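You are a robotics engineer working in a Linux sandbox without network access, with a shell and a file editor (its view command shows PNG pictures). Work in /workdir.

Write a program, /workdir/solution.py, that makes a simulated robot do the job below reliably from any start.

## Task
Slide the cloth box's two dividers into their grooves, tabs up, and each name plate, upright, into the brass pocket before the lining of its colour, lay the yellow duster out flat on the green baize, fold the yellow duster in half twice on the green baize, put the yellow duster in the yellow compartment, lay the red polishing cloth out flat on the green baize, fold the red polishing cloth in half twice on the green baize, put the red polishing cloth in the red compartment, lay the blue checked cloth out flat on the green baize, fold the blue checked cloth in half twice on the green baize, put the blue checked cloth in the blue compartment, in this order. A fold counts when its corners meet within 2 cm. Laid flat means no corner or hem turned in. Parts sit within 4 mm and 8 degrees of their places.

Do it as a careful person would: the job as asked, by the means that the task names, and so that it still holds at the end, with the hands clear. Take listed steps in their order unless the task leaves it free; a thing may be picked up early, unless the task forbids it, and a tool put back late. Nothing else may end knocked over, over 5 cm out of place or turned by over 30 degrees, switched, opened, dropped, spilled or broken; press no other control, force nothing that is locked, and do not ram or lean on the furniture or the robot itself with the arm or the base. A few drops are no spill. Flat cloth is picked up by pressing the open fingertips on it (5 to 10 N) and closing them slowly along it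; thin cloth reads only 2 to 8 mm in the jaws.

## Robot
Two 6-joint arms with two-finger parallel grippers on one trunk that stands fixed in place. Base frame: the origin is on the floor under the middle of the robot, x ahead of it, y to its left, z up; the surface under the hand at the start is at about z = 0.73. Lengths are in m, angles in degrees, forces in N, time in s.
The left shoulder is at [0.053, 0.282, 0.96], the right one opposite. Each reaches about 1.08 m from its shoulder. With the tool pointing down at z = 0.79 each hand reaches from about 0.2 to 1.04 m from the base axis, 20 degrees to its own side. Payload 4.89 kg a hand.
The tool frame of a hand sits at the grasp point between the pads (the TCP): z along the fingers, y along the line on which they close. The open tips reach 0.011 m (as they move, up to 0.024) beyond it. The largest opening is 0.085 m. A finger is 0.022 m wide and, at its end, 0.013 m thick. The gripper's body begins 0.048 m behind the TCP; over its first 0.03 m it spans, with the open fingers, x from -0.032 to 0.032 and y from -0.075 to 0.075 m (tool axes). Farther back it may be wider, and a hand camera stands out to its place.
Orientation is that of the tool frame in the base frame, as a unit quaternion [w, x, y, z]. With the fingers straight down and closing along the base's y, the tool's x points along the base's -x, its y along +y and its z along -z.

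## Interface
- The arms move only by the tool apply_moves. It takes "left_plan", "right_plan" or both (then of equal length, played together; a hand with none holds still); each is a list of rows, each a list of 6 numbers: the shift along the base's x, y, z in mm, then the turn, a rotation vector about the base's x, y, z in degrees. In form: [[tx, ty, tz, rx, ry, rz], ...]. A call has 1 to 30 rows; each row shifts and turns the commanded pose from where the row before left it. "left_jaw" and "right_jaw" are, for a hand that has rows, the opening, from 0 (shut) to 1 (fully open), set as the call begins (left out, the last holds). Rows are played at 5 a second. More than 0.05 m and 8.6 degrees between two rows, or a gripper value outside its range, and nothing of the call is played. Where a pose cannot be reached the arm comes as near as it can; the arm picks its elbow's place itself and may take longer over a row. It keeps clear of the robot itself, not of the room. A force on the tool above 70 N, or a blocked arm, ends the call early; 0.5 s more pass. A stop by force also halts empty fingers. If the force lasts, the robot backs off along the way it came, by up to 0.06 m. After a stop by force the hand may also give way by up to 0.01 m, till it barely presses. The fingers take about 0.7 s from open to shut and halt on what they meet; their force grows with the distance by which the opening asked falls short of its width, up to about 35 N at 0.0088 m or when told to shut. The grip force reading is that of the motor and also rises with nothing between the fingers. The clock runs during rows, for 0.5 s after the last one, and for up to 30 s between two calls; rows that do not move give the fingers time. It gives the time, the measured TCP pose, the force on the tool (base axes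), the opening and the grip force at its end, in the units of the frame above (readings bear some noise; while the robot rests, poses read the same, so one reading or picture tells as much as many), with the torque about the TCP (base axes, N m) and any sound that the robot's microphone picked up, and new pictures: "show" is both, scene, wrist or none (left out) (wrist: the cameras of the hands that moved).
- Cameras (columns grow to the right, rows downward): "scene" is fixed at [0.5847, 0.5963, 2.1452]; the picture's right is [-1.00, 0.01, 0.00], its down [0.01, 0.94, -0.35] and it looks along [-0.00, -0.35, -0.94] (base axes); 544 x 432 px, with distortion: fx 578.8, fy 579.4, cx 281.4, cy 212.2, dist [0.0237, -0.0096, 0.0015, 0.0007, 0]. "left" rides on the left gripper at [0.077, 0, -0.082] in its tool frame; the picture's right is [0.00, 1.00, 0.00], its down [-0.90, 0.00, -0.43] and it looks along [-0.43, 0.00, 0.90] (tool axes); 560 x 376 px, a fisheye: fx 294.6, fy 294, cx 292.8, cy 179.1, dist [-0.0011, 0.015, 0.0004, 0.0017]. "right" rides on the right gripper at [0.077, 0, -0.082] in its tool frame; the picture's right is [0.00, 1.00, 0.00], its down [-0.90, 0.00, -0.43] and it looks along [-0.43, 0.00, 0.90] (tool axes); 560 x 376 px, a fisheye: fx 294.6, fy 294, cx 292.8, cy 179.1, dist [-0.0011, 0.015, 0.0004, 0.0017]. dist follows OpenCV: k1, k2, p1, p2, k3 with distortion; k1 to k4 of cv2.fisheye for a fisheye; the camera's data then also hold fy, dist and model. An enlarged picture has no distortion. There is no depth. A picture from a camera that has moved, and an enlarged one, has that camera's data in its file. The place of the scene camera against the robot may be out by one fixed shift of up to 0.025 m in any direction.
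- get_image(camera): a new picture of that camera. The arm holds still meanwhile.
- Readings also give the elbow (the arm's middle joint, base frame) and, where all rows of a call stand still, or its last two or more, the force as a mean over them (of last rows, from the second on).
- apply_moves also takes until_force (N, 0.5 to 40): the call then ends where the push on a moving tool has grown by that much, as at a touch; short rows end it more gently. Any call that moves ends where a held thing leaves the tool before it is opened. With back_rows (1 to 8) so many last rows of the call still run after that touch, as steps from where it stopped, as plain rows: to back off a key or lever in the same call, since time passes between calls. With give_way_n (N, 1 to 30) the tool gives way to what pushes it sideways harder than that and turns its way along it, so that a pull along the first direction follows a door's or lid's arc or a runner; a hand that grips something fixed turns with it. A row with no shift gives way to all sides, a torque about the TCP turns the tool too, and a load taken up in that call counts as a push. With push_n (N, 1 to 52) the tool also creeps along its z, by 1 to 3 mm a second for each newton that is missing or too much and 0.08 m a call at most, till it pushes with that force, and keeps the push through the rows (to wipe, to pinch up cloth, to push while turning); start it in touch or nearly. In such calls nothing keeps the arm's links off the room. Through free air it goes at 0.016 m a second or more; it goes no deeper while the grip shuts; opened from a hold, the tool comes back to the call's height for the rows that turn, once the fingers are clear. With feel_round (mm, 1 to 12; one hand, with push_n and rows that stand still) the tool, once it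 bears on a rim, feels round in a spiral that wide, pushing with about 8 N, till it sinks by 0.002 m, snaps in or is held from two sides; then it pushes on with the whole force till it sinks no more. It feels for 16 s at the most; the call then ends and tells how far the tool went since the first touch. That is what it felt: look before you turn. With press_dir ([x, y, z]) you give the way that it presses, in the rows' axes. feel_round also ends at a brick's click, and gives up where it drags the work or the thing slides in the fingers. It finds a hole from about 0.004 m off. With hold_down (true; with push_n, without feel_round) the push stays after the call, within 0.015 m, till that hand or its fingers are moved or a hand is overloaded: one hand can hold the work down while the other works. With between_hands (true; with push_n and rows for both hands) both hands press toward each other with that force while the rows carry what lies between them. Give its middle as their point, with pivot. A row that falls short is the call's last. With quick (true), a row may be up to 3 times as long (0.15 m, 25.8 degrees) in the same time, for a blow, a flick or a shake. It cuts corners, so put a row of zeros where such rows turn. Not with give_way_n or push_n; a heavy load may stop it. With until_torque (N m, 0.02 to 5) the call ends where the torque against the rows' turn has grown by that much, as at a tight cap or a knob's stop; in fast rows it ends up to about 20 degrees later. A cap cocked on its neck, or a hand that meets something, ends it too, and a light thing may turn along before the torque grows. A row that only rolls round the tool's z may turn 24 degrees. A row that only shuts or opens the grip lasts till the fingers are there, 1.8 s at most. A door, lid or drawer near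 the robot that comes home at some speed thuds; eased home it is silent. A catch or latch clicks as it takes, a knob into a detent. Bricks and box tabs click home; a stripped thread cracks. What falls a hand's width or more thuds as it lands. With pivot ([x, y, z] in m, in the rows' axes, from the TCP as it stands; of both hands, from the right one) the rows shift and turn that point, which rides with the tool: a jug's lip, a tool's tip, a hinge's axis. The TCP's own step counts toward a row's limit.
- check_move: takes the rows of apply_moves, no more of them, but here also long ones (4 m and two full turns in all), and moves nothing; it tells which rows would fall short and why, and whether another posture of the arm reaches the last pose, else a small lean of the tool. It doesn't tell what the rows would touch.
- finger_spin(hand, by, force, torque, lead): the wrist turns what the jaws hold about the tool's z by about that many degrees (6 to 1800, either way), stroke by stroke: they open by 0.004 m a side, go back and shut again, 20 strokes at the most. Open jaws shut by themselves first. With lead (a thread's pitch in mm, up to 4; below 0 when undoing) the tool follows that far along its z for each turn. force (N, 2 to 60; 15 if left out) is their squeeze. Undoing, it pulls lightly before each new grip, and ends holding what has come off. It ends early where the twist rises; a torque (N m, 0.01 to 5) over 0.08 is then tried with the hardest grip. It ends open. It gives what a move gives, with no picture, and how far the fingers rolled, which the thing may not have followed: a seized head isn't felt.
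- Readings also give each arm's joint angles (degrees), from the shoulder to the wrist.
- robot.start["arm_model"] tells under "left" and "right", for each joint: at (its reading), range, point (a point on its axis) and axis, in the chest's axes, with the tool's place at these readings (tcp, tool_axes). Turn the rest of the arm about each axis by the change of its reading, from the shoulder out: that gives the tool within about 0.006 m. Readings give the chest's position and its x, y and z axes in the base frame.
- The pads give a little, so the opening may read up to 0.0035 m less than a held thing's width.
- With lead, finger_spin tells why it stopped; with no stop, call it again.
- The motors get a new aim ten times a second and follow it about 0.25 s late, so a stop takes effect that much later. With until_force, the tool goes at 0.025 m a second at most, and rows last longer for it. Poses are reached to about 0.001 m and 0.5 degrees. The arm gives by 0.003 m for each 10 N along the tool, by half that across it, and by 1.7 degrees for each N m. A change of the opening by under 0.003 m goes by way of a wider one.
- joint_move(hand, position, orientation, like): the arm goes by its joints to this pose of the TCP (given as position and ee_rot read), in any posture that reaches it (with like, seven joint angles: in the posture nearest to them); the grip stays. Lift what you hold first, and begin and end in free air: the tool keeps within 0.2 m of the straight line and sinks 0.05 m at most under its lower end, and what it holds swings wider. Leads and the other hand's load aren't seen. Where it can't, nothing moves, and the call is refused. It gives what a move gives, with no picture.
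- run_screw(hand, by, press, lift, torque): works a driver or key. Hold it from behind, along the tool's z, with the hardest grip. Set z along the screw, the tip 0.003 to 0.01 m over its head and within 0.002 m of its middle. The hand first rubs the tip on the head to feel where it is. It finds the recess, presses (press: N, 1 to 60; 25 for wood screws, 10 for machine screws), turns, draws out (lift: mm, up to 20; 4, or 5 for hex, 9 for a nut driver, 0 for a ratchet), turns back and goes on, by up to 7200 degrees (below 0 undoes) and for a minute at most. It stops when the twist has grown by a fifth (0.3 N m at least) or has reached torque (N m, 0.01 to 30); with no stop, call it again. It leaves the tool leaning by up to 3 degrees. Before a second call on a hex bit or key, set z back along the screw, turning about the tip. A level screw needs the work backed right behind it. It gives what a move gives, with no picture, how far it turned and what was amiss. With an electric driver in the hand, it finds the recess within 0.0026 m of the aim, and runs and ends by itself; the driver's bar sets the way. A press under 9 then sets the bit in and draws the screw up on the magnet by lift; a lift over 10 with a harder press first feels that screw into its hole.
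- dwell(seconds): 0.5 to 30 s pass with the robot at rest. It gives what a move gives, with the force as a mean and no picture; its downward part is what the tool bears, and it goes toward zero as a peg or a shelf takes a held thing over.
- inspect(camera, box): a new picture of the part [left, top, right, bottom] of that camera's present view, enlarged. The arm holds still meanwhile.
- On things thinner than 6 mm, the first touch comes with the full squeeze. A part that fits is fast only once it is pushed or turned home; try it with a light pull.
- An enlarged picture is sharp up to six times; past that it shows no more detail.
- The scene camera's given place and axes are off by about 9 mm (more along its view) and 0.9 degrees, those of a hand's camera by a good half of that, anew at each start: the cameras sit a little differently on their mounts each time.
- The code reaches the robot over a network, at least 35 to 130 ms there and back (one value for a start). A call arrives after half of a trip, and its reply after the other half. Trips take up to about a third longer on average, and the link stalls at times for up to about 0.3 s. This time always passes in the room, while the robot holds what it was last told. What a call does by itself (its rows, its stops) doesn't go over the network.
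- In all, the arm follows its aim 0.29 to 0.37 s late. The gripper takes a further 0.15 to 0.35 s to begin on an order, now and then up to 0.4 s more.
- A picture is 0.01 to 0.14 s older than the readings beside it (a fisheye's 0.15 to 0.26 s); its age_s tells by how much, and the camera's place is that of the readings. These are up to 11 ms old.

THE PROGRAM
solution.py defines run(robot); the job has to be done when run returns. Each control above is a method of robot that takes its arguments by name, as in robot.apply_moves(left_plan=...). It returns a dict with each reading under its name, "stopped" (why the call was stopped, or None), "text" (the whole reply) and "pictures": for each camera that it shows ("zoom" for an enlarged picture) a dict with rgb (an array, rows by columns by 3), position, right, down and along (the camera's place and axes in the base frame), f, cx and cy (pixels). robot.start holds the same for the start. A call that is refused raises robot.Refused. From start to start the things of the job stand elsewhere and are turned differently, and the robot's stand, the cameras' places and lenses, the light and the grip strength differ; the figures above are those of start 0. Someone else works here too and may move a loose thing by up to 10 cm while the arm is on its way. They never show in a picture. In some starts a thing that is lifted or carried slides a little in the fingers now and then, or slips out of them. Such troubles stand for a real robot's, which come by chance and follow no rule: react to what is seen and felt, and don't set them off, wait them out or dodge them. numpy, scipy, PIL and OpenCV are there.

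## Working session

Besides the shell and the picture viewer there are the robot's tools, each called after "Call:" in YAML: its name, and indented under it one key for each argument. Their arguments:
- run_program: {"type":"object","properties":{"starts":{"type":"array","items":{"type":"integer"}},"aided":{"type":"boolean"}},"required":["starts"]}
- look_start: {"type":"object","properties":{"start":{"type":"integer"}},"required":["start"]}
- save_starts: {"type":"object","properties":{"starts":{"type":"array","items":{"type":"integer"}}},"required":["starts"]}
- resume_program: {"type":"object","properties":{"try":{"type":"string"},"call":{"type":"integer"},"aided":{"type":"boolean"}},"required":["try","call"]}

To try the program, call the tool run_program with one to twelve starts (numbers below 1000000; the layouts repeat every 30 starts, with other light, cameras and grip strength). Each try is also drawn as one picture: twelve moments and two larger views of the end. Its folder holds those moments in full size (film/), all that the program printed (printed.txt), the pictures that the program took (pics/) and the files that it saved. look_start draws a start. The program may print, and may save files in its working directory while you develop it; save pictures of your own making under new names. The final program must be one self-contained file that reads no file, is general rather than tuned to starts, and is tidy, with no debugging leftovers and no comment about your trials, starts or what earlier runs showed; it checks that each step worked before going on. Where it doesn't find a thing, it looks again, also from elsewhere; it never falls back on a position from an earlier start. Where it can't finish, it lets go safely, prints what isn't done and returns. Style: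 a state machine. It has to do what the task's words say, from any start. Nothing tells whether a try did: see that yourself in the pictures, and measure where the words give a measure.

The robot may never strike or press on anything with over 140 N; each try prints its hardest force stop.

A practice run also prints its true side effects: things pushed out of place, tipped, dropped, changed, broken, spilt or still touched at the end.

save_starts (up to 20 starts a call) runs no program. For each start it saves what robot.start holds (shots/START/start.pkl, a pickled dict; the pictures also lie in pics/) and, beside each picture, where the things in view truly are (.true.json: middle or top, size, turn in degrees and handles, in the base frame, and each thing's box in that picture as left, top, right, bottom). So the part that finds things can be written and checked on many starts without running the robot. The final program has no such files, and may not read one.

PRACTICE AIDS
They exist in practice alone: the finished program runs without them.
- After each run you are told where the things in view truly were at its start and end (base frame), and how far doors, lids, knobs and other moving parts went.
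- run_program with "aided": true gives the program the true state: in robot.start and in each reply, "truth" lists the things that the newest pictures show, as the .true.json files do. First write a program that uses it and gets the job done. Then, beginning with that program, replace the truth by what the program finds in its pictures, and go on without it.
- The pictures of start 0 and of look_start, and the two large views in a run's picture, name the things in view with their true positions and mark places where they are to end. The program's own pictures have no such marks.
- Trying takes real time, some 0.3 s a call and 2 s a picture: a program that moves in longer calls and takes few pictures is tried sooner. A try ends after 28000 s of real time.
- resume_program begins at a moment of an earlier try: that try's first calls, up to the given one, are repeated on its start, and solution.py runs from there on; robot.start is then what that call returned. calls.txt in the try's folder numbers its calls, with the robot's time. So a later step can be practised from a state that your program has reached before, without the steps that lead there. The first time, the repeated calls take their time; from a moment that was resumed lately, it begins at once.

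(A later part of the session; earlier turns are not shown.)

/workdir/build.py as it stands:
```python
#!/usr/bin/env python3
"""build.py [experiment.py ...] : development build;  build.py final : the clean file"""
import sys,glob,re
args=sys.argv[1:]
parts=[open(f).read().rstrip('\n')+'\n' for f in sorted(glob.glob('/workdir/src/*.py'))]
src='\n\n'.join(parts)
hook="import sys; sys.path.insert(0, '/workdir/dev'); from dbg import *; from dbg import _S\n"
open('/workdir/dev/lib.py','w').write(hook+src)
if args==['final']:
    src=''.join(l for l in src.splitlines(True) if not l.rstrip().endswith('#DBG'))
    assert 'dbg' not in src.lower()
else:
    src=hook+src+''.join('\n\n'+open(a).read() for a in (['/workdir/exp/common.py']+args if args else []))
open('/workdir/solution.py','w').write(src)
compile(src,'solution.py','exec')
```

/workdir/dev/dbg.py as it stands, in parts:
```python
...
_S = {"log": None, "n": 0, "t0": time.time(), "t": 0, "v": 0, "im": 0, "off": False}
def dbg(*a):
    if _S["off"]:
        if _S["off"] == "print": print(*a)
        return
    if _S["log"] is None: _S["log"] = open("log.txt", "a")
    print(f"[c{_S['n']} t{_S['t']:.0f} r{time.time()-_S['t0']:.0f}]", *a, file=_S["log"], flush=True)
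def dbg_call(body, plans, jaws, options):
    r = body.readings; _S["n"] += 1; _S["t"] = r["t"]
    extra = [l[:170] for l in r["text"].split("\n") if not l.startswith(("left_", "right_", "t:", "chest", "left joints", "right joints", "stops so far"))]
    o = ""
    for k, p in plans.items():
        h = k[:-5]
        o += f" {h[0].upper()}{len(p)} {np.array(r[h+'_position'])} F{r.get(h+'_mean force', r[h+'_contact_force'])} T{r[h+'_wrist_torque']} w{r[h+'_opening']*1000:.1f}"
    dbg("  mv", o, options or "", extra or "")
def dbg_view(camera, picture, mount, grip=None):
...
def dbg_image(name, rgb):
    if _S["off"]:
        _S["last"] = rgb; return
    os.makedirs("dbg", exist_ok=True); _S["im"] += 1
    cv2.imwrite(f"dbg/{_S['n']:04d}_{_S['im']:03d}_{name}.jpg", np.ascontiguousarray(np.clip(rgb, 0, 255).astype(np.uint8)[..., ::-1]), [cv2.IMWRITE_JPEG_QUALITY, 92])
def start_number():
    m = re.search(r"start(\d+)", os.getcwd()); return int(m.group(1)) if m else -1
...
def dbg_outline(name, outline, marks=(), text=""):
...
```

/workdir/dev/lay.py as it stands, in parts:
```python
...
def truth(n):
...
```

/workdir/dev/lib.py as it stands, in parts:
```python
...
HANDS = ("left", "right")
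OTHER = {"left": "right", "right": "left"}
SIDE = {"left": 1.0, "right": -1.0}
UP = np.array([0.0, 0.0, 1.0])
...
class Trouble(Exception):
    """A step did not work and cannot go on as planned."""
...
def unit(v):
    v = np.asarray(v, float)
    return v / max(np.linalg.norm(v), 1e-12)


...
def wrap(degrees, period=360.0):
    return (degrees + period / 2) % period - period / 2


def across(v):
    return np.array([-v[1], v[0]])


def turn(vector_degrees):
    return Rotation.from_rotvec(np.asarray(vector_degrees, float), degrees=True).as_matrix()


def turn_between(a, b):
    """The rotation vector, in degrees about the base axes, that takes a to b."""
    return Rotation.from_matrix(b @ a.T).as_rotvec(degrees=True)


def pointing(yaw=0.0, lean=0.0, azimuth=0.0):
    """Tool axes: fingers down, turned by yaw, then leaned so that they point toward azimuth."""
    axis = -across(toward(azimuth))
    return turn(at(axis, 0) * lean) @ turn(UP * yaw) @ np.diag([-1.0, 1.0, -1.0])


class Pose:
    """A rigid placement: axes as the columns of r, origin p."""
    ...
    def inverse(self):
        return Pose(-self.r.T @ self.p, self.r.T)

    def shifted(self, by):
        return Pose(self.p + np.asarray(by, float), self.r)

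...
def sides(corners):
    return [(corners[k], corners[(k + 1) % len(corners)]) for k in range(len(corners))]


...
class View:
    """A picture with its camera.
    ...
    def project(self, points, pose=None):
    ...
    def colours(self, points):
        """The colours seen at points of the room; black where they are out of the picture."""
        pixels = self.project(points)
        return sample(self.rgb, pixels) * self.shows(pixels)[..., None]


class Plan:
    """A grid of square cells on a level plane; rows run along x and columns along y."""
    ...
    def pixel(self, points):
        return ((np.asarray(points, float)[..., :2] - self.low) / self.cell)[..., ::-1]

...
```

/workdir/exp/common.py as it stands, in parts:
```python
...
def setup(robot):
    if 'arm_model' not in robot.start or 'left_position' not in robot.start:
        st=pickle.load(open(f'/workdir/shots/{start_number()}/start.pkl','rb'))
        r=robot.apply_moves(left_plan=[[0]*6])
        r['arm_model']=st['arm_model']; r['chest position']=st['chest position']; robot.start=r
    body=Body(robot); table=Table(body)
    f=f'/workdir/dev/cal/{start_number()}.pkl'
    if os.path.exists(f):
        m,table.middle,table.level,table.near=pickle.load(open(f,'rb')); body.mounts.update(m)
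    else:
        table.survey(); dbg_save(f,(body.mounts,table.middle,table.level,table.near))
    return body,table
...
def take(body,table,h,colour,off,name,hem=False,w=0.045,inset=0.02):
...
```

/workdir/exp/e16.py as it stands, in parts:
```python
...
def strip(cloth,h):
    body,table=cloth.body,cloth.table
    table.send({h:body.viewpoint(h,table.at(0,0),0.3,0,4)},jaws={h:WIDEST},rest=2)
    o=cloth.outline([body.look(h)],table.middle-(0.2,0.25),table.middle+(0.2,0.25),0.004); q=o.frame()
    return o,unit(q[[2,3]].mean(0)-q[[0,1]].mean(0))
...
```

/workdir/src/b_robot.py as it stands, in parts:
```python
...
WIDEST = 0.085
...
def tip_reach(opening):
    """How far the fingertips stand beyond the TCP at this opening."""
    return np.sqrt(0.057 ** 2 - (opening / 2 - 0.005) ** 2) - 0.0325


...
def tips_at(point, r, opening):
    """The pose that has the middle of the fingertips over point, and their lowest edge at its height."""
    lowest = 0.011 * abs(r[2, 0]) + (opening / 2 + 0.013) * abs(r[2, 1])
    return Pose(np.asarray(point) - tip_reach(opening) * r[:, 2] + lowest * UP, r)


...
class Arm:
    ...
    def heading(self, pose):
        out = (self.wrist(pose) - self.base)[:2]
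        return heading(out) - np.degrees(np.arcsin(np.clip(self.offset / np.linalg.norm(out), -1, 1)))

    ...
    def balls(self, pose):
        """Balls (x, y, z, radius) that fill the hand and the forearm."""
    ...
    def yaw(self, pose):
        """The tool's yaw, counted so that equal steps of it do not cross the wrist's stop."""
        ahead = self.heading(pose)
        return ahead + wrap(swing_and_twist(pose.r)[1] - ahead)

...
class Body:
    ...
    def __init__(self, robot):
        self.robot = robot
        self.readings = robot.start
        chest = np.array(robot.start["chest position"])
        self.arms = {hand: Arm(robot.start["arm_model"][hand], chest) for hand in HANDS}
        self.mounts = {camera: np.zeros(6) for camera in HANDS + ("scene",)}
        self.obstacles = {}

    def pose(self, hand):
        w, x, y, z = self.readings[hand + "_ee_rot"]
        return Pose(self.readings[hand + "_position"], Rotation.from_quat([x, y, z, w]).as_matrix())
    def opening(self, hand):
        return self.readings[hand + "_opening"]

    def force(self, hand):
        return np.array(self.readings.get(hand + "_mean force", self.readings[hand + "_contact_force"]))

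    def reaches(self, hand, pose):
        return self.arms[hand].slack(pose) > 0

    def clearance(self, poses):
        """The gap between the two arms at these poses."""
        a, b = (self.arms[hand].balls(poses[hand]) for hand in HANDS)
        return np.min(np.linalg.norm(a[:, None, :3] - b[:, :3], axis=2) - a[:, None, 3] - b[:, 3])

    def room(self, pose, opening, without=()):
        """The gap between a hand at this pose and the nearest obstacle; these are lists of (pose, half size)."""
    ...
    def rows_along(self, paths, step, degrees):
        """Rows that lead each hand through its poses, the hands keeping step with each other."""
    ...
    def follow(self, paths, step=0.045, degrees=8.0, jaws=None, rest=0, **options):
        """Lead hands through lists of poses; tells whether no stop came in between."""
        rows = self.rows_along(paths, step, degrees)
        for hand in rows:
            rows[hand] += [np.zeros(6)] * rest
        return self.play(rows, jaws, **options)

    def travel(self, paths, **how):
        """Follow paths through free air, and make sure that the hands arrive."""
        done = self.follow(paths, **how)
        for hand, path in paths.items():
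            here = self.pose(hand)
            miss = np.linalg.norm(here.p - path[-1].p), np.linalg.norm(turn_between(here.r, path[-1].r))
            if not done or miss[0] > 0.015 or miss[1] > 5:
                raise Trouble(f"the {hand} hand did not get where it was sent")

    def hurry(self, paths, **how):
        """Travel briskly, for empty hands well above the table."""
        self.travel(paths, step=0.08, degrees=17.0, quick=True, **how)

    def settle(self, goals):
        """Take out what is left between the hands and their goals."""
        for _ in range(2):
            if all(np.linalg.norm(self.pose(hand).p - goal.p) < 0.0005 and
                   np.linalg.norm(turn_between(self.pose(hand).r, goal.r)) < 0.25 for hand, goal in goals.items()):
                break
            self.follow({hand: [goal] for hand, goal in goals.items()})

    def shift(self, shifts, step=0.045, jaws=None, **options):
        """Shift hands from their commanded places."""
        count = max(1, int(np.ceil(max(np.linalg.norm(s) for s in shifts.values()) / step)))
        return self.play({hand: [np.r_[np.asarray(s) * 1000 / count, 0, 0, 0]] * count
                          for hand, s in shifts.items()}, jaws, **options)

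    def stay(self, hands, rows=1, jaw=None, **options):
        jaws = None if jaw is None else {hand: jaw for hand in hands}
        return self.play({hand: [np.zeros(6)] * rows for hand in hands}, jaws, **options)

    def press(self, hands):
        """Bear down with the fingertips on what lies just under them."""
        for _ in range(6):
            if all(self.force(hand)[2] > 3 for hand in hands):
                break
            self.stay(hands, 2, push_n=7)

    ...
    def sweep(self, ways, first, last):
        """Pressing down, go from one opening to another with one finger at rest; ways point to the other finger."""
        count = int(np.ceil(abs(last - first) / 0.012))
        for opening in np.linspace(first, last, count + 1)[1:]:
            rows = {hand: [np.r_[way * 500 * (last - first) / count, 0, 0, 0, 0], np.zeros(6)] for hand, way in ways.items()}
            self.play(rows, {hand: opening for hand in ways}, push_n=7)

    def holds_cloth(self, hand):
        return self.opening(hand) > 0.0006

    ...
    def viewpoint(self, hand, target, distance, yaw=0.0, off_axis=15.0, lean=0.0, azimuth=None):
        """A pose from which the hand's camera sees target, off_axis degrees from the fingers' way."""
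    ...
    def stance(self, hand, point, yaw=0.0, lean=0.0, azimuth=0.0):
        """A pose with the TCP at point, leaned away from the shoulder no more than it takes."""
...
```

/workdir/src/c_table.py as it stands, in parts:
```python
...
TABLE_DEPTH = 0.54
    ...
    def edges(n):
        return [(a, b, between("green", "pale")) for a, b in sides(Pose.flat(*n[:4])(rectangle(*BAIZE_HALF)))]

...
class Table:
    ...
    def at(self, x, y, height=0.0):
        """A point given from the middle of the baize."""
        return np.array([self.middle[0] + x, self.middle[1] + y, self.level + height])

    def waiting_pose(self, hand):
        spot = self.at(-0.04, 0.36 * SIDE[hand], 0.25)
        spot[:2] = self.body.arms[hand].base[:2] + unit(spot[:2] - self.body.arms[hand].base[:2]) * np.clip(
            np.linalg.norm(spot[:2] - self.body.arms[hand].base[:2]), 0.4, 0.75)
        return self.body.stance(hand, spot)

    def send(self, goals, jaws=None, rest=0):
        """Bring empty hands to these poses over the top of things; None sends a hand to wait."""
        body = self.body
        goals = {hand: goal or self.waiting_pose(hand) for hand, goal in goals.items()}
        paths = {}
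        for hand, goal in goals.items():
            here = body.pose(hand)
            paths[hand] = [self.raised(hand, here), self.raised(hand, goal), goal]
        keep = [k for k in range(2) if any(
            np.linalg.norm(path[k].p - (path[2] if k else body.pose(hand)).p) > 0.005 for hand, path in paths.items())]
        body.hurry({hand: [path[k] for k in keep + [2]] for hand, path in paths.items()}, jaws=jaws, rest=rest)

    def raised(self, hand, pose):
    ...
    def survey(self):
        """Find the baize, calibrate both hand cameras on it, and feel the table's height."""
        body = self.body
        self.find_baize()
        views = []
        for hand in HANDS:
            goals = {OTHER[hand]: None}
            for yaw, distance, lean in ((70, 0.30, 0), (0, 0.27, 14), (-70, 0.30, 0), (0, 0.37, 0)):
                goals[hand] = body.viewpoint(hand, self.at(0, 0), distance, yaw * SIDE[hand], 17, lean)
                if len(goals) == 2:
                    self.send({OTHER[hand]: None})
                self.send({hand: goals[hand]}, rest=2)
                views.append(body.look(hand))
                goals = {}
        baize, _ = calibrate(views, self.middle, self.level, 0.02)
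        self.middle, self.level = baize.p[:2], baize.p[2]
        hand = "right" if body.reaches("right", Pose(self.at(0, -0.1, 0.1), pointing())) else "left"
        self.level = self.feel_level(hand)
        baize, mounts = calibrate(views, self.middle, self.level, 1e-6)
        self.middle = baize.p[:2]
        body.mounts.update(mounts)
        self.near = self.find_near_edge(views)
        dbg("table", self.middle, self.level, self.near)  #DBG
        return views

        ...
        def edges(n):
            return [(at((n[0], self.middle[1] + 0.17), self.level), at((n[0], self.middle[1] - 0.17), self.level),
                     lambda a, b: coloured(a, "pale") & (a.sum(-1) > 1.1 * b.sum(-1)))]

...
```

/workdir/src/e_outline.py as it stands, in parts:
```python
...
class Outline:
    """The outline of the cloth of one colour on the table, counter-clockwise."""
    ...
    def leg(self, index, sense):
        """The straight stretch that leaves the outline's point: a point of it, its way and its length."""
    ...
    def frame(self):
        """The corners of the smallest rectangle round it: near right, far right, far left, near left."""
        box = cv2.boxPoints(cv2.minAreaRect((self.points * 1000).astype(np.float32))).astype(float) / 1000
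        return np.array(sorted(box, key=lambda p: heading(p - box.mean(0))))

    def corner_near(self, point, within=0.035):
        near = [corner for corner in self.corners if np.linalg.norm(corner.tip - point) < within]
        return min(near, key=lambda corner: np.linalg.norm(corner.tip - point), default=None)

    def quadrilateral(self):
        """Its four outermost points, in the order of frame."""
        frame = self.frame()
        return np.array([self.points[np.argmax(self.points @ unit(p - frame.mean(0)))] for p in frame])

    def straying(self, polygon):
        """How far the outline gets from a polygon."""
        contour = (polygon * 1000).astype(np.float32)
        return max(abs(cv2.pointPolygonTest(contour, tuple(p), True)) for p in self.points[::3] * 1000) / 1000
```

```bash
cd /workdir && cp -r src /tmp/src_021 && python3 - <<'EOF'
import re
p='src/b_robot.py'; s=open(p).read()
s=s.replace('''        self.obstacles = {}

''','''        self.obstacles = {}
        self.wall = np.inf

''',1)
s=s.replace('''        return self.arms[hand].slack(pose) > 0
''','''        """Whether an arm can take this pose and stay off the wall behind the table."""
        arm = self.arms[hand]
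        if arm.slack(pose) <= 0:
            return False
        return pose.p[0] < self.wall - 0.25 or np.max(arm.balls(pose) @ [1, 0, 0, 1]) < self.wall

    def passable(self, paths):
        """Whether the robot itself finds these paths in reach, from where its hands are."""
        rows = self.rows_along(paths, 0.5, 60.0)
        try:
            reply = self.robot.check_move(**{hand + "_plan": np.array(r[:30]).tolist() for hand, r in rows.items()})
        except self.robot.Refused:
            return False
        dbg("check", reply["text"][:150])  #DBG
        return "every row is in reach" in reply["text"]
''',1)
s=s.replace('''        rows = self.rows_along(paths, step, degrees)
        for hand in rows:
''','''        rows = self.rows_along(paths, step, degrees)
        dbg_goal(self, paths)  #DBG
        for hand in rows:
''',1)
open(p,'w').write(s)

p='src/c_table.py'; s=open(p).read()
s=s.replace("spot = self.at(-0.04, 0.36 * SIDE[hand], 0.25)","spot = self.at(-0.08, 0.44 * SIDE[hand], 0.25)")
s=s.replace('''        goals = {hand: goal or self.waiting_pose(hand) for hand, goal in goals.items()}
        paths = {}
''','''        goals = {hand: goal or self.waiting_pose(hand) for hand, goal in goals.items()}
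        goals = {hand: goal for hand, goal in goals.items() if hand in (jaws or ()) or not body.is_at(hand, goal)}
        if not goals:
            return
        paths = {}
''',1)
s=s.replace('''        body.hurry({hand: [path[k] for k in keep + [2]] for hand, path in paths.items()}, jaws=jaws, rest=rest)
''','''        paths = {hand: [path[k] for k in keep + [2]] for hand, path in paths.items()}
        if len(paths) == 1 or body.passable(paths):
            body.hurry(paths, jaws=jaws, rest=rest)
            return
        for hand in sorted(paths, key=lambda hand: not body.passable({hand: paths[hand]})):
            body.hurry({hand: paths[hand]}, jaws={hand: jaws[hand]} if hand in (jaws or ()) else None, rest=rest)
''',1)
s=s.replace('''        dbg("table", self.middle''','''        body.wall = self.near + TABLE_DEPTH - 0.01
        dbg("table", self.middle''',1)
open(p,'w').write(s)

p='src/b_robot.py'; s=open(p).read()
s=s.replace('''    def force(self, hand):''','''    def is_at(self, hand, pose, distance=0.015, degrees=5.0):
        here = self.pose(hand)
        return np.linalg.norm(here.p - pose.p) < distance and np.linalg.norm(turn_between(here.r, pose.r)) < degrees

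    def force(self, hand):''',1)
s=s.replace('''            here = self.pose(hand)
            miss = np.linalg.norm(here.p - path[-1].p), np.linalg.norm(turn_between(here.r, path[-1].r))
            if not done or miss[0] > 0.015 or miss[1] > 5:
''','''            if not (done and self.is_at(hand, path[-1])):
''',1)
s=s.replace('''            if all(np.linalg.norm(self.pose(hand).p - goal.p) < 0.0005 and
                   np.linalg.norm(turn_between(self.pose(hand).r, goal.r)) < 0.25 for hand, goal in goals.items()):
''','''            if all(self.is_at(hand, goal, 0.0005, 0.25) for hand, goal in goals.items()):
''',1)
open(p,'w').write(s)

p='dev/dbg.py'; s=open(p).read()
s=s.replace('''    dbg("  mv", o,''','''    for h, g in (_S.pop("goal", None) or {}).items():
        o += f" err{h[0]}{np.round((np.array(r[h+'_position']) - g) * 1000, 1)}"
    dbg("  mv", o,''',1)
s+='''def dbg_goal(body, paths):
    _S["goal"] = {h: p[-1].p for h, p in paths.items()}
'''
open(p,'w').write(s)
p='exp/common.py'; s=open(p).read()
s=s.replace("body.mounts.update(m)\n","body.mounts.update(m); body.wall=table.near+TABLE_DEPTH-0.01\n",1)
open(p,'w').write(s)
EOF
cat > src/f_pair.py <<'EOF'
# ---------------------------------------------------------------- both hands on a cloth

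LEANS = sorted(product(range(-30, 50, 10), repeat=2), key=lambda leans: leans[0] ** 2 + leans[1] ** 2)
LOOSE = 0.018
PINCH = 0.044


class Stand(namedtuple("Stand", "x y height angle span tilt", defaults=[0.0])):
    """A place of the two hands side by side, their fingers closing across the line between them.

    x, y is the middle between the fingertips, height their height over the table, angle the
    heading from the right to the left, and tilt how far the fingers point to the pair's front.
    """

    @staticmethod
    def on(left, right, height=0.0):
        return Stand(*(left + right)[:2] / 2, height, 90 + wrap(heading(left - right) - 90),
                     np.linalg.norm((left - right)[:2]))

    @property
    def middle(self):
        return np.array([self.x, self.y])

    @property
    def front(self):
        return toward(self.angle - 90)

    def point(self, hand):
        return self.middle + toward(self.angle) * SIDE[hand] * self.span / 2

    def moved(self, by=(0.0, 0.0), **changes):
        return self._replace(x=self.x + by[0], y=self.y + by[1], **changes)

    def toward(self, other, share):
        return Stand(*(np.array(self) + share * (np.array(other) - self)))


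class Pair:
    """The two hands working together on the table."""

    def __init__(self, body, table):
        self.body, self.table = body, table
        self.leans = None

    def present(self):
        left, right = (self.body.pose(hand)([0, 0, tip_reach(0)]) for hand in HANDS)
        return Stand.on(left, right, (left[2] + right[2]) / 2 - self.table.level)

    def hand_at(self, hand, stand, lean, opening):
        """A hand's pose at a stand, leaning so far outward; off the table it tilts as need be."""
        inward = stand.angle - (180 if hand == "left" else 0)
        point = at(stand.point(hand), self.table.level + stand.height)
        for more in (0,) if stand.height < 0.002 else (0, 12, -12, 24, -24, 36, -36):
            r = turn(at(-toward(stand.angle), 0) * (stand.tilt + more)) @ pointing(inward, lean, inward)
            pose = tips_at(point, r, opening)
            if self.body.reaches(hand, pose) and (stand.height > 0.1 or self.body.room(pose, opening) > 0.004):
                return pose
        return None

    def unbroken(self, hand, poses):
        """Whether the wrist can go from each of these poses to the next without turning the long way round."""
        return np.all(np.abs(np.diff([self.body.arms[hand].yaw(pose) for pose in poses])) < 150)

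    def plan(self, stands, openings, leans=None):
        """The least leans with which both hands can take these stands, and their poses there; or None."""
        known = {}

        def path(hand, lean):
            if (hand, lean) not in known:
                poses = list(takewhile(bool, (self.hand_at(hand, s, lean, w) for s, w in zip(stands, openings))))
                known[hand, lean] = poses if len(poses) == len(stands) and self.unbroken(hand, poses) else None
            return known[hand, lean]

        for left, right in ([leans] if leans else []) + LEANS:
            if path("left", left) and path("right", right):
                paths = {"left": path("left", left), "right": path("right", right)}
                if all(self.body.clearance(dict(zip(HANDS, poses))) > 0.003 for poses in zip(*paths.values())):
                    return (left, right), paths
        return None

    def route(self, stands, opening=0.0, start=None, leans=None):
        """The leans and paths that take the hands from start through these stands, or None."""
        marks = []
        for last, stand in zip([start or self.present(), *stands], stands):
            count = int(abs(stand.angle - last.angle) // 30) + 1
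            marks += [last.toward(stand, (k + 1) / count) for k in range(count)]
        planned = self.plan(marks, [opening] * len(marks), leans)
        if planned:
            return planned
        paths = {hand: [] for hand in HANDS}
        for mark in marks:
            planned = self.plan([mark], [opening], leans if mark.height < 0.07 else None)
            if planned is None:
                return None
            for hand in HANDS:
                paths[hand] += planned[1][hand]
        return (planned[0], paths) if all(self.unbroken(hand, paths[hand]) for hand in HANDS) else None

    def prepare(self, stand, onward):
        """Choose leans for a pinch at a stand; tells whether the hands can get there and go on from it."""
        planned = abs(stand.angle - 90) < 125 and self.plan([stand, stand], [PINCH, 0])
        route = planned and self.route([stand.moved(height=0.09), stand, *onward], leans=planned[0])
        if route and self.body.passable(route[1]):
            self.leans = planned[0]
            return True
        return False

    def move(self, stands, opening=0.0, brisk=False, **how):
        """Go through stands, keeping the present leans where that can be done."""
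        route = self.route(stands, opening, leans=self.leans)
        if route is None:
            raise Trouble("the two hands cannot go that way together")
        self.leans, paths = route
        (self.body.hurry if brisk else self.body.travel)(paths, **how)

    def to_lookout(self):
        """Bring the empty hands over the baize, each camera over its half."""
        here, there = self.present(), Stand(*self.table.middle, 0.27, 90, 0.19)
        wide = {hand: WIDEST for hand in HANDS}
        route = here.span < 0.4 and self.route([here.moved(height=max(here.height, 0.11)), there])
        if route and self.body.passable(route[1]):
            self.body.hurry(route[1], jaws=wide, rest=2)
        else:
            self.table.send({hand: path[0] for hand, path in self.plan([there], [0])[1].items()}, jaws=wide, rest=2)
        self.leans = None

    def pinch(self, stand, inward=None):
        """Pinch at a stand. Given the way into the cloth, the inner fingers pin it and the outer ones scoop."""
        leans = self.leans
        self.move([stand.moved(height=0.09)], PINCH, brisk=True, jaws={hand: PINCH for hand in HANDS}, rest=1)
        self.leans = leans
        self.move([stand.moved(height=0.02), stand.moved(height=0.0005)], PINCH, step=0.025)
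        if inward is None:
            self.body.pinch(HANDS)
        else:
            self.body.press(HANDS)
            self.body.sweep({hand: -inward for hand in HANDS}, PINCH, 0)
        if not all(self.body.holds_cloth(hand) for hand in HANDS):
            raise Trouble("the cloth was not caught by both hands")

    def stretch(self):
        """Draw the hands apart until the cloth is taut; gives the span at which it is barely so."""
        if self.body.shift({hand: [0, 0.1 * SIDE[hand], 0] for hand in HANDS}, step=0.005, until_force=2):
            raise Trouble("the cloth did not come taut between the hands")
        return self.present().span - 0.006

    def let_go(self, stand, way):
        """Ease the fingers open, and draw them off so that what they held falls that way."""
        self.body.stay(HANDS, 1, jaw=LOOSE)
        self.move([stand.moved(way * 0.03, height=stand.height + 0.025)], LOOSE, step=0.013)

    def iron(self, stand, way):
        """Pin the cloth with the rear fingers just behind a stand, and stroke the front ones out over its hem."""
        start = stand.moved(-0.014 * way, tilt=0.0)
        self.move([start.moved(height=0.035)], jaws={hand: 0 for hand in HANDS}, rest=1)
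        self.move([start.moved(height=0.0005)], step=0.015)
        self.body.press(HANDS)
        self.body.sweep({hand: way for hand in HANDS}, 0, 0.034)
        self.body.shift({hand: 0.04 * UP for hand in HANDS})


# ---------------------------------------------------------------- one hand on a cloth

BITE = 0.032


class Single:
    """One hand working on the table, its fingers closing along a given way."""

    def __init__(self, body, table, hand, way, quarter):
        """quarter is the hand's yaw counted from the way: 90 or -90."""
        self.body, self.table, self.hand = body, table, hand
        self.way, self.quarter = way, quarter

    def tips(self, point, height, lean=0.0, opening=0.0):
        """The pose with the fingertips over a point, pointing along the way by lean; None if it cannot be taken."""
        for roll in (0, 10, -10, 20, -20, 30, -30):
            r = turn(at(self.way, 0) * roll) @ pointing(heading(self.way) + self.quarter, lean, heading(self.way))
            pose = tips_at(at(point, self.table.level + height), r, opening)
            if self.body.reaches(self.hand, pose) and self.body.room(pose, opening) > 0.003:
                return pose
        return None

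    def awkwardness(self, poses):
        """How far the poses lean and turn the wrist; infinite if they cannot be taken one after the other."""
        if not all(poses):
            return np.inf
        arm = self.body.arms[self.hand]
        yaws = np.array([arm.yaw(pose) - arm.heading(pose) for pose in poses])
        if np.any(np.abs(np.diff(yaws)) > 170):
            return np.inf
        return np.mean([abs(pose.r[2, 0]) for pose in poses]) * 200 + np.abs(yaws).max() / 10

    def over_edge(self, edge):
        """The poses that bring the open fingers down on an edge that the way leads into."""
        return [self.tips(edge + self.way * (BITE - PINCH / 2), height, 3, PINCH) for height in (0.1, 0.025, 0.001)]

    def scoop(self, edge):
        """Pin the cloth with the inner finger, and scoop all layers of its edge up against it with the outer one."""
        body, hand = self.body, self.hand
        above, *down = self.over_edge(edge)
        self.table.send({OTHER[hand]: None, hand: above}, jaws={hand: PINCH}, rest=1)
        body.travel({hand: down}, step=0.025)
        body.press([hand])
        body.sweep({hand: -self.way}, PINCH, 0)
        if not body.holds_cloth(hand):
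            raise Trouble("the cloth's edge was not caught")

    def let_go(self, way):
        self.body.stay([self.hand], 1, jaw=0.022)
        self.body.shift({self.hand: at(way * 0.033, 0.022)}, step=0.013)

    def stroke(self, point):
        """Pin the cloth at a point with one finger, and stroke along the way with the other."""
        body, hand = self.body, self.hand
        above, down = (self.tips(point, height) for height in (0.035, 0.001))
        if above and down:
            body.travel({hand: [above]}, jaws={hand: 0}, rest=1)
            body.travel({hand: [down]}, step=0.015)
            body.press([hand])
            body.sweep({hand: self.way}, 0, 0.048)
            body.shift({hand: 0.04 * UP})
EOF
cat > src/g_cloth.py <<'EOF'
# ---------------------------------------------------------------- a cloth

SIDE_LENGTH = 0.272
HEM_INSET = 0.008
END_INSET = 0.016
HEM_BEYOND_TIPS = 0.031

Hold = namedtuple("Hold", "kind a b inward")


def squareness(corner):
    """How much a bend of the outline looks like one of the cloth's own corners, from 0 to 1."""
    shortest = min(length for _, length in corner.legs)
    return float(np.exp(-((corner.angle - 92) / 20) ** 2 - (corner.blunt / 0.015) ** 2) * min(1, shortest / 0.05))


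def on_hem(kind, a, b, inward):
    """The hold of a hem by its two ends."""
    way = unit(b - a)
    inward = across(way) * np.sign(across(way) @ inward)
    return Hold(kind, a + END_INSET * way + HEM_INSET * inward, b - END_INSET * way + HEM_INSET * inward, inward)


def holds(outline, rng):
    """Ways to take hold of a cloth that is not yet flat, each with how promising it is."""
    for p, q in combinations(outline.corners, 2):
        way, length = unit(q.tip - p.tip), np.linalg.norm(q.tip - p.tip)
        (u, _), (p_in, _) = sorted(p.legs, key=lambda leg: -leg[0] @ way)
        (v, _), (q_in, _) = sorted(q.legs, key=lambda leg: leg[0] @ way)
        straight = min(u @ way, -v @ way) > np.cos(np.radians(18)) and p_in @ q_in > 0
        score = min(squareness(p), squareness(q)) * np.exp(-((length - SIDE_LENGTH + 0.004) / 0.018) ** 2)
        if straight and score > 0.15:
            hold = on_hem("hem", p.tip, q.tip, p_in + q_in)
            yield 3 + score + 0.3 * hold.inward[0] + rng.uniform(0, 0.15), hold
    for p, q in sides(outline.quadrilateral()) if outline.area > 0.045 else ():
        ends = [outline.corner_near(point, 0.02) for point in (p, q)]
        score = sum(squareness(end) for end in ends if end) / 2 + rng.uniform(0, 0.3)
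        if 0.21 < np.linalg.norm(q - p) < 0.3:
            yield 1.3 + score, on_hem("side", p, q, outline.middle - p)
    for corner in outline.corners:
        for (u, run), (v, other) in (corner.legs, corner.legs[::-1]):
            if run > 0.12 and squareness(corner) > 0.1:
                score = squareness(corner) * rng.uniform(0.3, 0.6) + 6 * min(run, 0.22) + 4 * min(other, 0.15) - 0.6
                yield score, on_hem("leg", corner.tip, corner.tip + u * min(run, rng.uniform(0.2, 0.25)), v)
    for angle in rng.uniform(0, 180, 6):
        reach = outline.points @ toward(angle)
        a, b = (p + 0.018 * unit(outline.middle - p) for p in outline.points[[np.argmin(reach), np.argmax(reach)]])
        yield 0.65 + np.linalg.norm(a - b), Hold("span", a, b, None)


class Cloth:
    """One cloth, and the moves that lay it out and fold it."""

    def __init__(self, colour, body, table):
        self.colour, self.body, self.table = colour, body, table
        self.pair = Pair(body, table)
        self.rng = np.random.default_rng(0)
        self.tried = []
        self.missed = False

    def outline(self, views, low, high, height=0.002):
        plan = Plan(low, high, self.table.level + height, 0.001)
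        return Outline(views, self.colour, plan, self.table.free(plan, views))

    def look(self, height=0.002):
        """The cloth's outline on the baize, from both hands."""
        self.pair.to_lookout()
        middle = self.table.middle
        return self.outline([self.body.look(hand) for hand in HANDS], middle - (0.2, 0.25), middle + (0.2, 0.25), height)

    def ends(self, outline):
        """Places to pinch a heap at, as (point, way into it); those farthest from its middle tend to come first."""
        picks = {int(np.argmax(outline.points @ toward(angle))) for angle in range(0, 360, 20)}
        ends = sorted(outline.points[list(picks)],
                      key=lambda p: -np.linalg.norm(p - outline.middle) * self.rng.uniform(0.85, 1.15))
        return [(p + 0.022 * unit(outline.middle - p), unit(outline.middle - p)) for p in ends] + [
            (outline.middle, toward(angle)) for angle in (0, 90)]

    def catch(self, outline):
        """Pinch a heap by an end with one hand; gives the hand."""
        body, table = self.body, self.table
        for point, inward in self.ends(outline):
            options = []
            for hand, quarter in product(HANDS, (90, -90)):
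                single = Single(body, table, hand, inward, quarter)
                poses = [single.tips(point, height, 2, PINCH) for height in (0.1, 0.018, 0.0)]
                options.append((single.awkwardness(poses) - 60 * SIDE[hand] * (point[1] - table.middle[1] / 2), hand, poses))
            cost, hand, poses = min(options, key=lambda option: option[0])
            if cost == np.inf:
                continue
            dbg_outline("heap", outline, [point])  #DBG
            table.send({OTHER[hand]: None, hand: poses[0]}, jaws={hand: PINCH})
            body.travel({hand: poses[1:2]}, step=0.03)
            body.shift({hand: -0.025 * UP}, step=0.005, until_force=4)
            body.press([hand])
            body.sweep({hand: -inward}, PINCH, 0)
            body.shift({hand: 0.06 * UP})
            if not body.holds_cloth(hand):
                raise Trouble("the heap was not caught")
            return hand
        raise Trouble("there is no room to take hold of the heap")

    def trail(self, hand):
        """Let the cloth hang from one hand, and trail it across the baize."""
        body, table, side = self.body, self.table, SIDE[hand]
        here = body.pose(hand)
        marks = [table.at(-0.02, 0.19 * side, 0.39), table.at(-0.02, 0.17 * side, 0.3),
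                 table.at(-0.02, -0.08 * side, 0.07), table.at(-0.02, -0.15 * side, 0.04)]
        path = [body.stance(hand, at(here.p, table.level + 0.39), body.arms[hand].yaw(here))]
        body.travel({hand: path + [body.stance(hand, mark) for mark in marks]})
        body.stay([hand], 1, jaw=0.02)
        body.shift({hand: [0, -0.03 * side, 0]})
        body.shift({hand: 0.08 * UP})

    def hanging(self, stand):
        slack = max(stand.span - 0.02, 0.09)
        return [stand.moved(height=0.06, span=slack), stand.moved(height=0.2, span=slack),
                Stand(self.table.middle[0] - 0.11, self.table.middle[1], 0.29, 90, slack)]

    def spread(self, outline):
        """Make one attempt to lay the cloth flat, by the most promising hold that the hands can take."""
        def promise(entry):
            score, hold = entry
            return score - (0.8 if outline.area < 0.06 else 0.1) * self.tried[-3:].count(hold.kind) ** 2 / 2

        for _, hold in sorted(holds(outline, self.rng), key=promise, reverse=True) if outline.area > 0.016 else ():
            for stand in sorted((Stand.on(hold.a, hold.b), Stand.on(hold.b, hold.a)), key=lambda s: abs(s.angle - 90)):
                if self.missed and hold.inward is not None:
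                    stand = stand._replace(tilt=3 * np.sign(hold.inward @ stand.front))
                if self.pair.prepare(stand, self.hanging(stand)):
                    dbg_outline(self.colour, outline, [hold.a, hold.b], hold.kind)  #DBG
                    dbg("hold", hold.kind, np.array(stand), self.missed)  #DBG
                    self.tried.append(hold.kind)
                    return self.lay(hold, stand)
        self.tried.append("heap")
        return self.trail(self.catch(outline))

    def lay(self, hold, stand):
        """Pinch at a stand, let the cloth hang taut between the hands, and trail it down on the baize."""
        pair, (x, y) = self.pair, self.table.middle
        scooping, self.missed = self.missed, True
        pair.pinch(stand, hold.inward if scooping else None)
        *lift, hang = self.hanging(stand)
        pair.move(lift, step=0.05)
        self.missed = False
        pair.leans = None
        pair.move([hang], step=0.05)
        span = pair.stretch()
        dbg("taut", stand.span, span)  #DBG
        whole_hem = hold.kind in ("hem", "side", "leg") and 0.21 < span < 0.26
        end = Stand(x + (0.106 if whole_hem else 0.09), y, 0.01, 90, span)
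        while not pair.plan([end, end.moved((0.03, 0), height=0.035)], [LOOSE] * 2, pair.leans) and end.x > x:
            end = end.moved((-0.004, 0))
        back = self.table.near - 0.02 if whole_hem else x - 0.155
        pair.move([end._replace(x=back, height=0.28), end._replace(x=back, height=0.235),
                   end.moved((-0.065, 0), height=0.04), end], step=0.04)
        pair.let_go(end, toward(0))
        if whole_hem:
            pair.iron(end, toward(0))

    def fold_once(self, corners, first):
        """Take a hem by its ends, and turn it over onto the opposite one."""
        pair = self.pair
        near_right, far_right, far_left, near_left = corners
        hems = [(far_left, far_right), (near_left, near_right)][::first]
        for hem, opposite in (hems, hems[::-1]):
            hold = on_hem("hem", *hem, opposite[0] - hem[0])
            goal = on_hem("hem", *opposite, -hold.inward)
            stand, way = Stand.on(hold.a, hold.b), -goal.inward
            end = Stand.on(goal.a, goal.b).moved(-way * (HEM_BEYOND_TIPS - HEM_INSET), height=0.01, span=stand.span)
            arc = [stand.toward(end, share).moved(height=height)
                   for share, height in ((0.2, 0.04), (0.47, 0.085), (0.72, 0.07), (0.93, 0.025))] + [end]
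            if pair.prepare(stand, arc + [end.moved(way * 0.03, height=0.035)]):
                dbg("fold one", way, np.array(stand), np.array(end), pair.leans)  #DBG
                pair.pinch(stand)
                pair.move(arc, step=0.025, rest=1)
                pair.let_go(end, way)
                spy("released1")  #DBG
                return pair.iron(end, way)
        raise Trouble("the first fold is out of the hands' reach")

    def fold_twice(self, strip, lean):
        """Take one end of the strip by its middle, and turn it over onto the other end."""
        ends = strip.ends()
        options = []
        for (near, far), hand, quarter, more in product((ends, ends[::-1]), HANDS, (90, -90), (0, 15, 35)):
            single = Single(self.body, self.table, hand, unit(far - near), quarter)
            start, end = near + single.way * BITE, far - single.way * BITE
            tip = min(lean + more, 0)
            arc = [single.tips(start + share * (end - start), height, tip * part) for share, height, part in (
                (0.07, 0.03, 0), (0.26, 0.07, 0), (0.5, 0.085, 0.5), (0.79, 0.06, 1), (0.96, 0.02, 1), (1, 0.006, 1))]
            cost = single.awkwardness(single.over_edge(near) + arc) + more - 3 * SIDE[hand] * single.way[1]
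            options.append((cost, single, near, end, arc, tip))
        cost, single, near, end, arc, tip = min(options, key=lambda option: option[0])
        if cost == np.inf:
            raise Trouble("the second fold is out of the hands' reach")
        dbg("fold two", single.hand, single.way, single.quarter, tip, cost)  #DBG
        single.scoop(near)
        self.body.travel({single.hand: arc}, step=0.025, rest=1)
        spy("held2", single.hand)  #DBG
        single.let_go(single.way)
        spy("released2", single.hand)  #DBG
        single.stroke(end - 0.018 * single.way)
        return single, end
EOF
python3 - <<'EOF'
p='/workdir/src/e_outline.py'; s=open(p).read()
s=s.replace('''    def straying(self''','''    def ends(self):
        """The middles of its two short sides, if it is oblong."""
        a, b, c, _ = frame = self.frame()
        return self.edge_middles(unit(max(b - a, c - b, key=np.linalg.norm)), frame.mean(0))

    def edge_middles(self, way, middle):
        """Where a line through middle enters and leaves it, moved sideways to the middle of those edges."""
        found = []
        for out in (-way, way):
            along, aside = (self.points - middle) @ out, (self.points - middle) @ across(way)
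            depth = np.median(along[(along > 0) & (np.abs(aside) < 0.02)])
            band = aside[(along > depth - 0.045) & (along < depth - 0.02)]
            found.append(middle + out * depth + across(way) * (np.percentile(band, 15) + np.percentile(band, 85)) / 2)
        return found

    def straying(self''',1)
open(p,'w').write(s)
p='/workdir/dev/dbg.py'; s=open(p).read()
s+='''def spy(name, hand="left"):
    if _S.get("spy"): _S["spy"](name, hand)
'''
open(p,'w').write(s)
EOF
cat > exp/cm.py <<'EOF'
def truth_of(colour):
    for t in _S.get('truth') or []:
        if t['name'].startswith(colour) and ('cloth' in t['name'] or 'duster' in t['name']): return t
def corners_of(colour):
    t=truth_of(colour); return None if t is None else np.array(t['corners'])
def true_obstacles(body,table):
    from lay import truth
    T=truth(start_number()%30); c=np.array(T['yellow compartment']['top']); box=Pose.flat(c[0],c[1],table.level,T['cloth box']['yaw'])
    B=lambda P,x,y,hx,hy,h:(P*Pose([x,y,0]),np.array([hx,hy,h]))
    O=body.obstacles
    O['box']=[B(box,0,0,0.269,0.0955,0.05)]+[B(box,x,-0.1,0.0435,0.0095,0.026) for x in (-0.176,0,0.176)]+[B(box,x,-0.0965,0.035,0.008,0.07) for x in (-0.176,0,0.176)]
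    for k in ('slotted block','plate block'):
        if k in T:
            t=T[k]; O[k]=[B(Pose.flat(*t['centre'][:2],table.level,t['yaw']),0,0,t['size'][0]/2,t['size'][1]/2,0.07)]
    return box,T
def find(cloth):
    body,table,colour=cloth.body,cloth.table,cloth.colour
    h='right' if colour=='blue' else 'left'
    c=table.at(*{'yellow':(-0.04,0.36),'red':(0.23,0.36),'blue':(0,-0.28)}[colour]); views=[]
    for k,d in enumerate((0.07,-0.07)):
        table.send({OTHER[h]:None,h:body.viewpoint(h,c,0.36,0,14).shifted([0,d,0])},rest=2,jaws={h:WIDEST}); views.append(body.look(h))
    plan=Plan(c[:2]-0.18,c[:2]+0.18,table.level+0.008,0.001)
    ok=table.free(plan,views)
    if colour=='yellow': ok&=plan.points[...,0]<table.middle[0]+0.13
    return Outline(views,colour,plan,ok)
def state(o,colour,name):
    q=o.quadrilateral(); sd=np.array([np.linalg.norm(a-b) for a,b in sides(q)]); cs=[o.corner_near(p,0.02) for p in q]; C=corners_of(colour)
    dbg(name,colour,'area',round(o.area,4),'sides',sd,'stray',round(o.straying(q),4),[c and (round(c.angle),round(c.blunt*1000)) for c in cs],None if C is None else C.tolist())
    return q,sd,cs
def flat(o,colour):
    q,sd,cs=state(o,colour,'state')
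    return sd.min()>0.258 and o.straying(q)<0.012 and o.area>0.0705
def recover(cloth):
    body,table,pair=cloth.body,cloth.table,cloth.pair
    held=[h for h in HANDS if 0.0006<body.opening(h)<0.012 and body.pose(h).p[2]>table.level+0.08]
    free=[h for h in HANDS if h not in held[:1]]
    body.stay(free,1,jaw=0.03); body.shift({h:0.07*UP for h in free})
    if held:
        table.send({free[0]:None}); cloth.trail(held[0])
def fetch(cloth):
    for n in range(4):
        try: cloth.trail(cloth.catch(find(cloth))); return
        except Trouble as e: dbg('trouble',e); recover(cloth)
def flatten(cloth,tries=12,o=None):
    colour=cloth.colour; cloth.tried=[]
    for n in range(tries):
        try:
            o=o or cloth.look()
            if flat(o,colour):
                dbg_outline(colour,o,[],'flat'); dbg('FLAT after',n,cloth.tried); return o
            cloth.spread(o)
        except Trouble as e:
            dbg('trouble',e)
            try: recover(cloth)
            except Trouble as e: dbg('trouble in recovery',e)
        o=None
    raise Trouble('not flat')
def zoom_view(body,h,pts):
    pose=body.pose(h); v=View(h,body.robot.start['pictures'][h]); p0=Pose(body.robot.start[h+'_position'],pointing()); v.pose=pose*(p0.inverse()*v.given)
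    px=v.project(pts); lo=np.clip(px.min(0)-8,0,[558,374]); hi=np.clip(px.max(0)+8,lo+2,[559,375])
    return body.look(h,[*lo,*hi])
EOF
cat > exp/e17.py <<'EOF'
def report(cloth,name,o=None):
    C=corners_of(cloth.colour); 
    if C is None: dbg('RES',name,None); return
    d=[round(float(np.linalg.norm(a-b))*1000) for a,b in combinations(C,2)]
    dbg('RES',name,sorted(d),np.round((C-cloth.table.at(0,0))*1000).astype(int).tolist())
def snap(cloth,name):
    body,table=cloth.body,cloth.table; o=cloth.look(0.004); state(o,cloth.colour,name); report(cloth,name); C=corners_of(cloth.colour)
    f=o.frame(); vs=[zoom_view(body,h,np.array([at(p+0.012*unit(p-f.mean(0)),table.level) for p in f])) for h in HANDS]
    half=np.array([0.085,0.155 if name=='strip' else 0.085]); plan=Plan(f.mean(0)-half,f.mean(0)+half,table.level+0.004,0.0006); ims=[]
    for v in vs:
        im=np.ascontiguousarray(v.colours(plan.points))
        for c in C if C is not None else (): cv2.circle(im,tuple(int(x) for x in plan.pixel(c)),2,(255,0,255),-1)
        ims.append(im)
    n=ims[0].shape[1]//2
    dbg_image(name,(np.hstack([ims[1][:,:n],ims[0][:,n:]]) if name=='strip' else ims[int(f.mean(0)[1]<table.middle[1])])[::-1,::-1])
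    return o
def run(robot):
    body,table=setup(robot); box,T=true_obstacles(body,table); S=start_number(); I=[0,1,2,3,4,5,6,7,8,9,19,26].index(S)
    cloth=Cloth(('yellow','red','blue')[I%3],body,table); cloth.rng=np.random.default_rng(S*3+500)
    def watcher(name,h):
        v=body.look(h); report(cloth,name)
        if name=='held2': dbg_image(name,v.rgb[60:330,120:470])
    _S['spy']=watcher
    fetch(cloth); o=None
    for k in range(4):
        if body.readings['t']>400: break
        try:
            o=flatten(cloth,12,o)
            cloth.fold_once(o.quadrilateral(),(1,-1)[(I+k)%2]); o=snap(cloth,'strip')
            single,end=cloth.fold_twice(o,(-35,0)[(I//2+k)%2]); o=snap(cloth,'packet')
            above=single.tips(end,0.1); table.send({OTHER[single.hand]:None,single.hand:above})
            for s in (1,-1): single.stroke(end-0.018*single.way+0.04*s*across(single.way))
            o=snap(cloth,'packet3')
        except Trouble as e:
            dbg('FAILED',e); o=None; recover(cloth)
EOF
cat dev/fake.py | head -60; python3 build.py exp/cm.py exp/e17.py
```

```text
"""offline reach test of the cloth plans on all layouts"""
import sys; sys.path.insert(0,'/workdir/dev')
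import lib as L; from lib import *; from dbg import _S; _S['off']=True
import pickle; from lay import truth
def make(n):
    class R: start=pickle.load(open(f'/workdir/shots/{n}/start.pkl','rb'))
    body=Body(R); table=Table(body); T=truth(n); table.middle=np.array(T['green baize']['top'][:2]); table.level=0.73; table.near=table.middle[0]-0.1675
    return body,table,T
```

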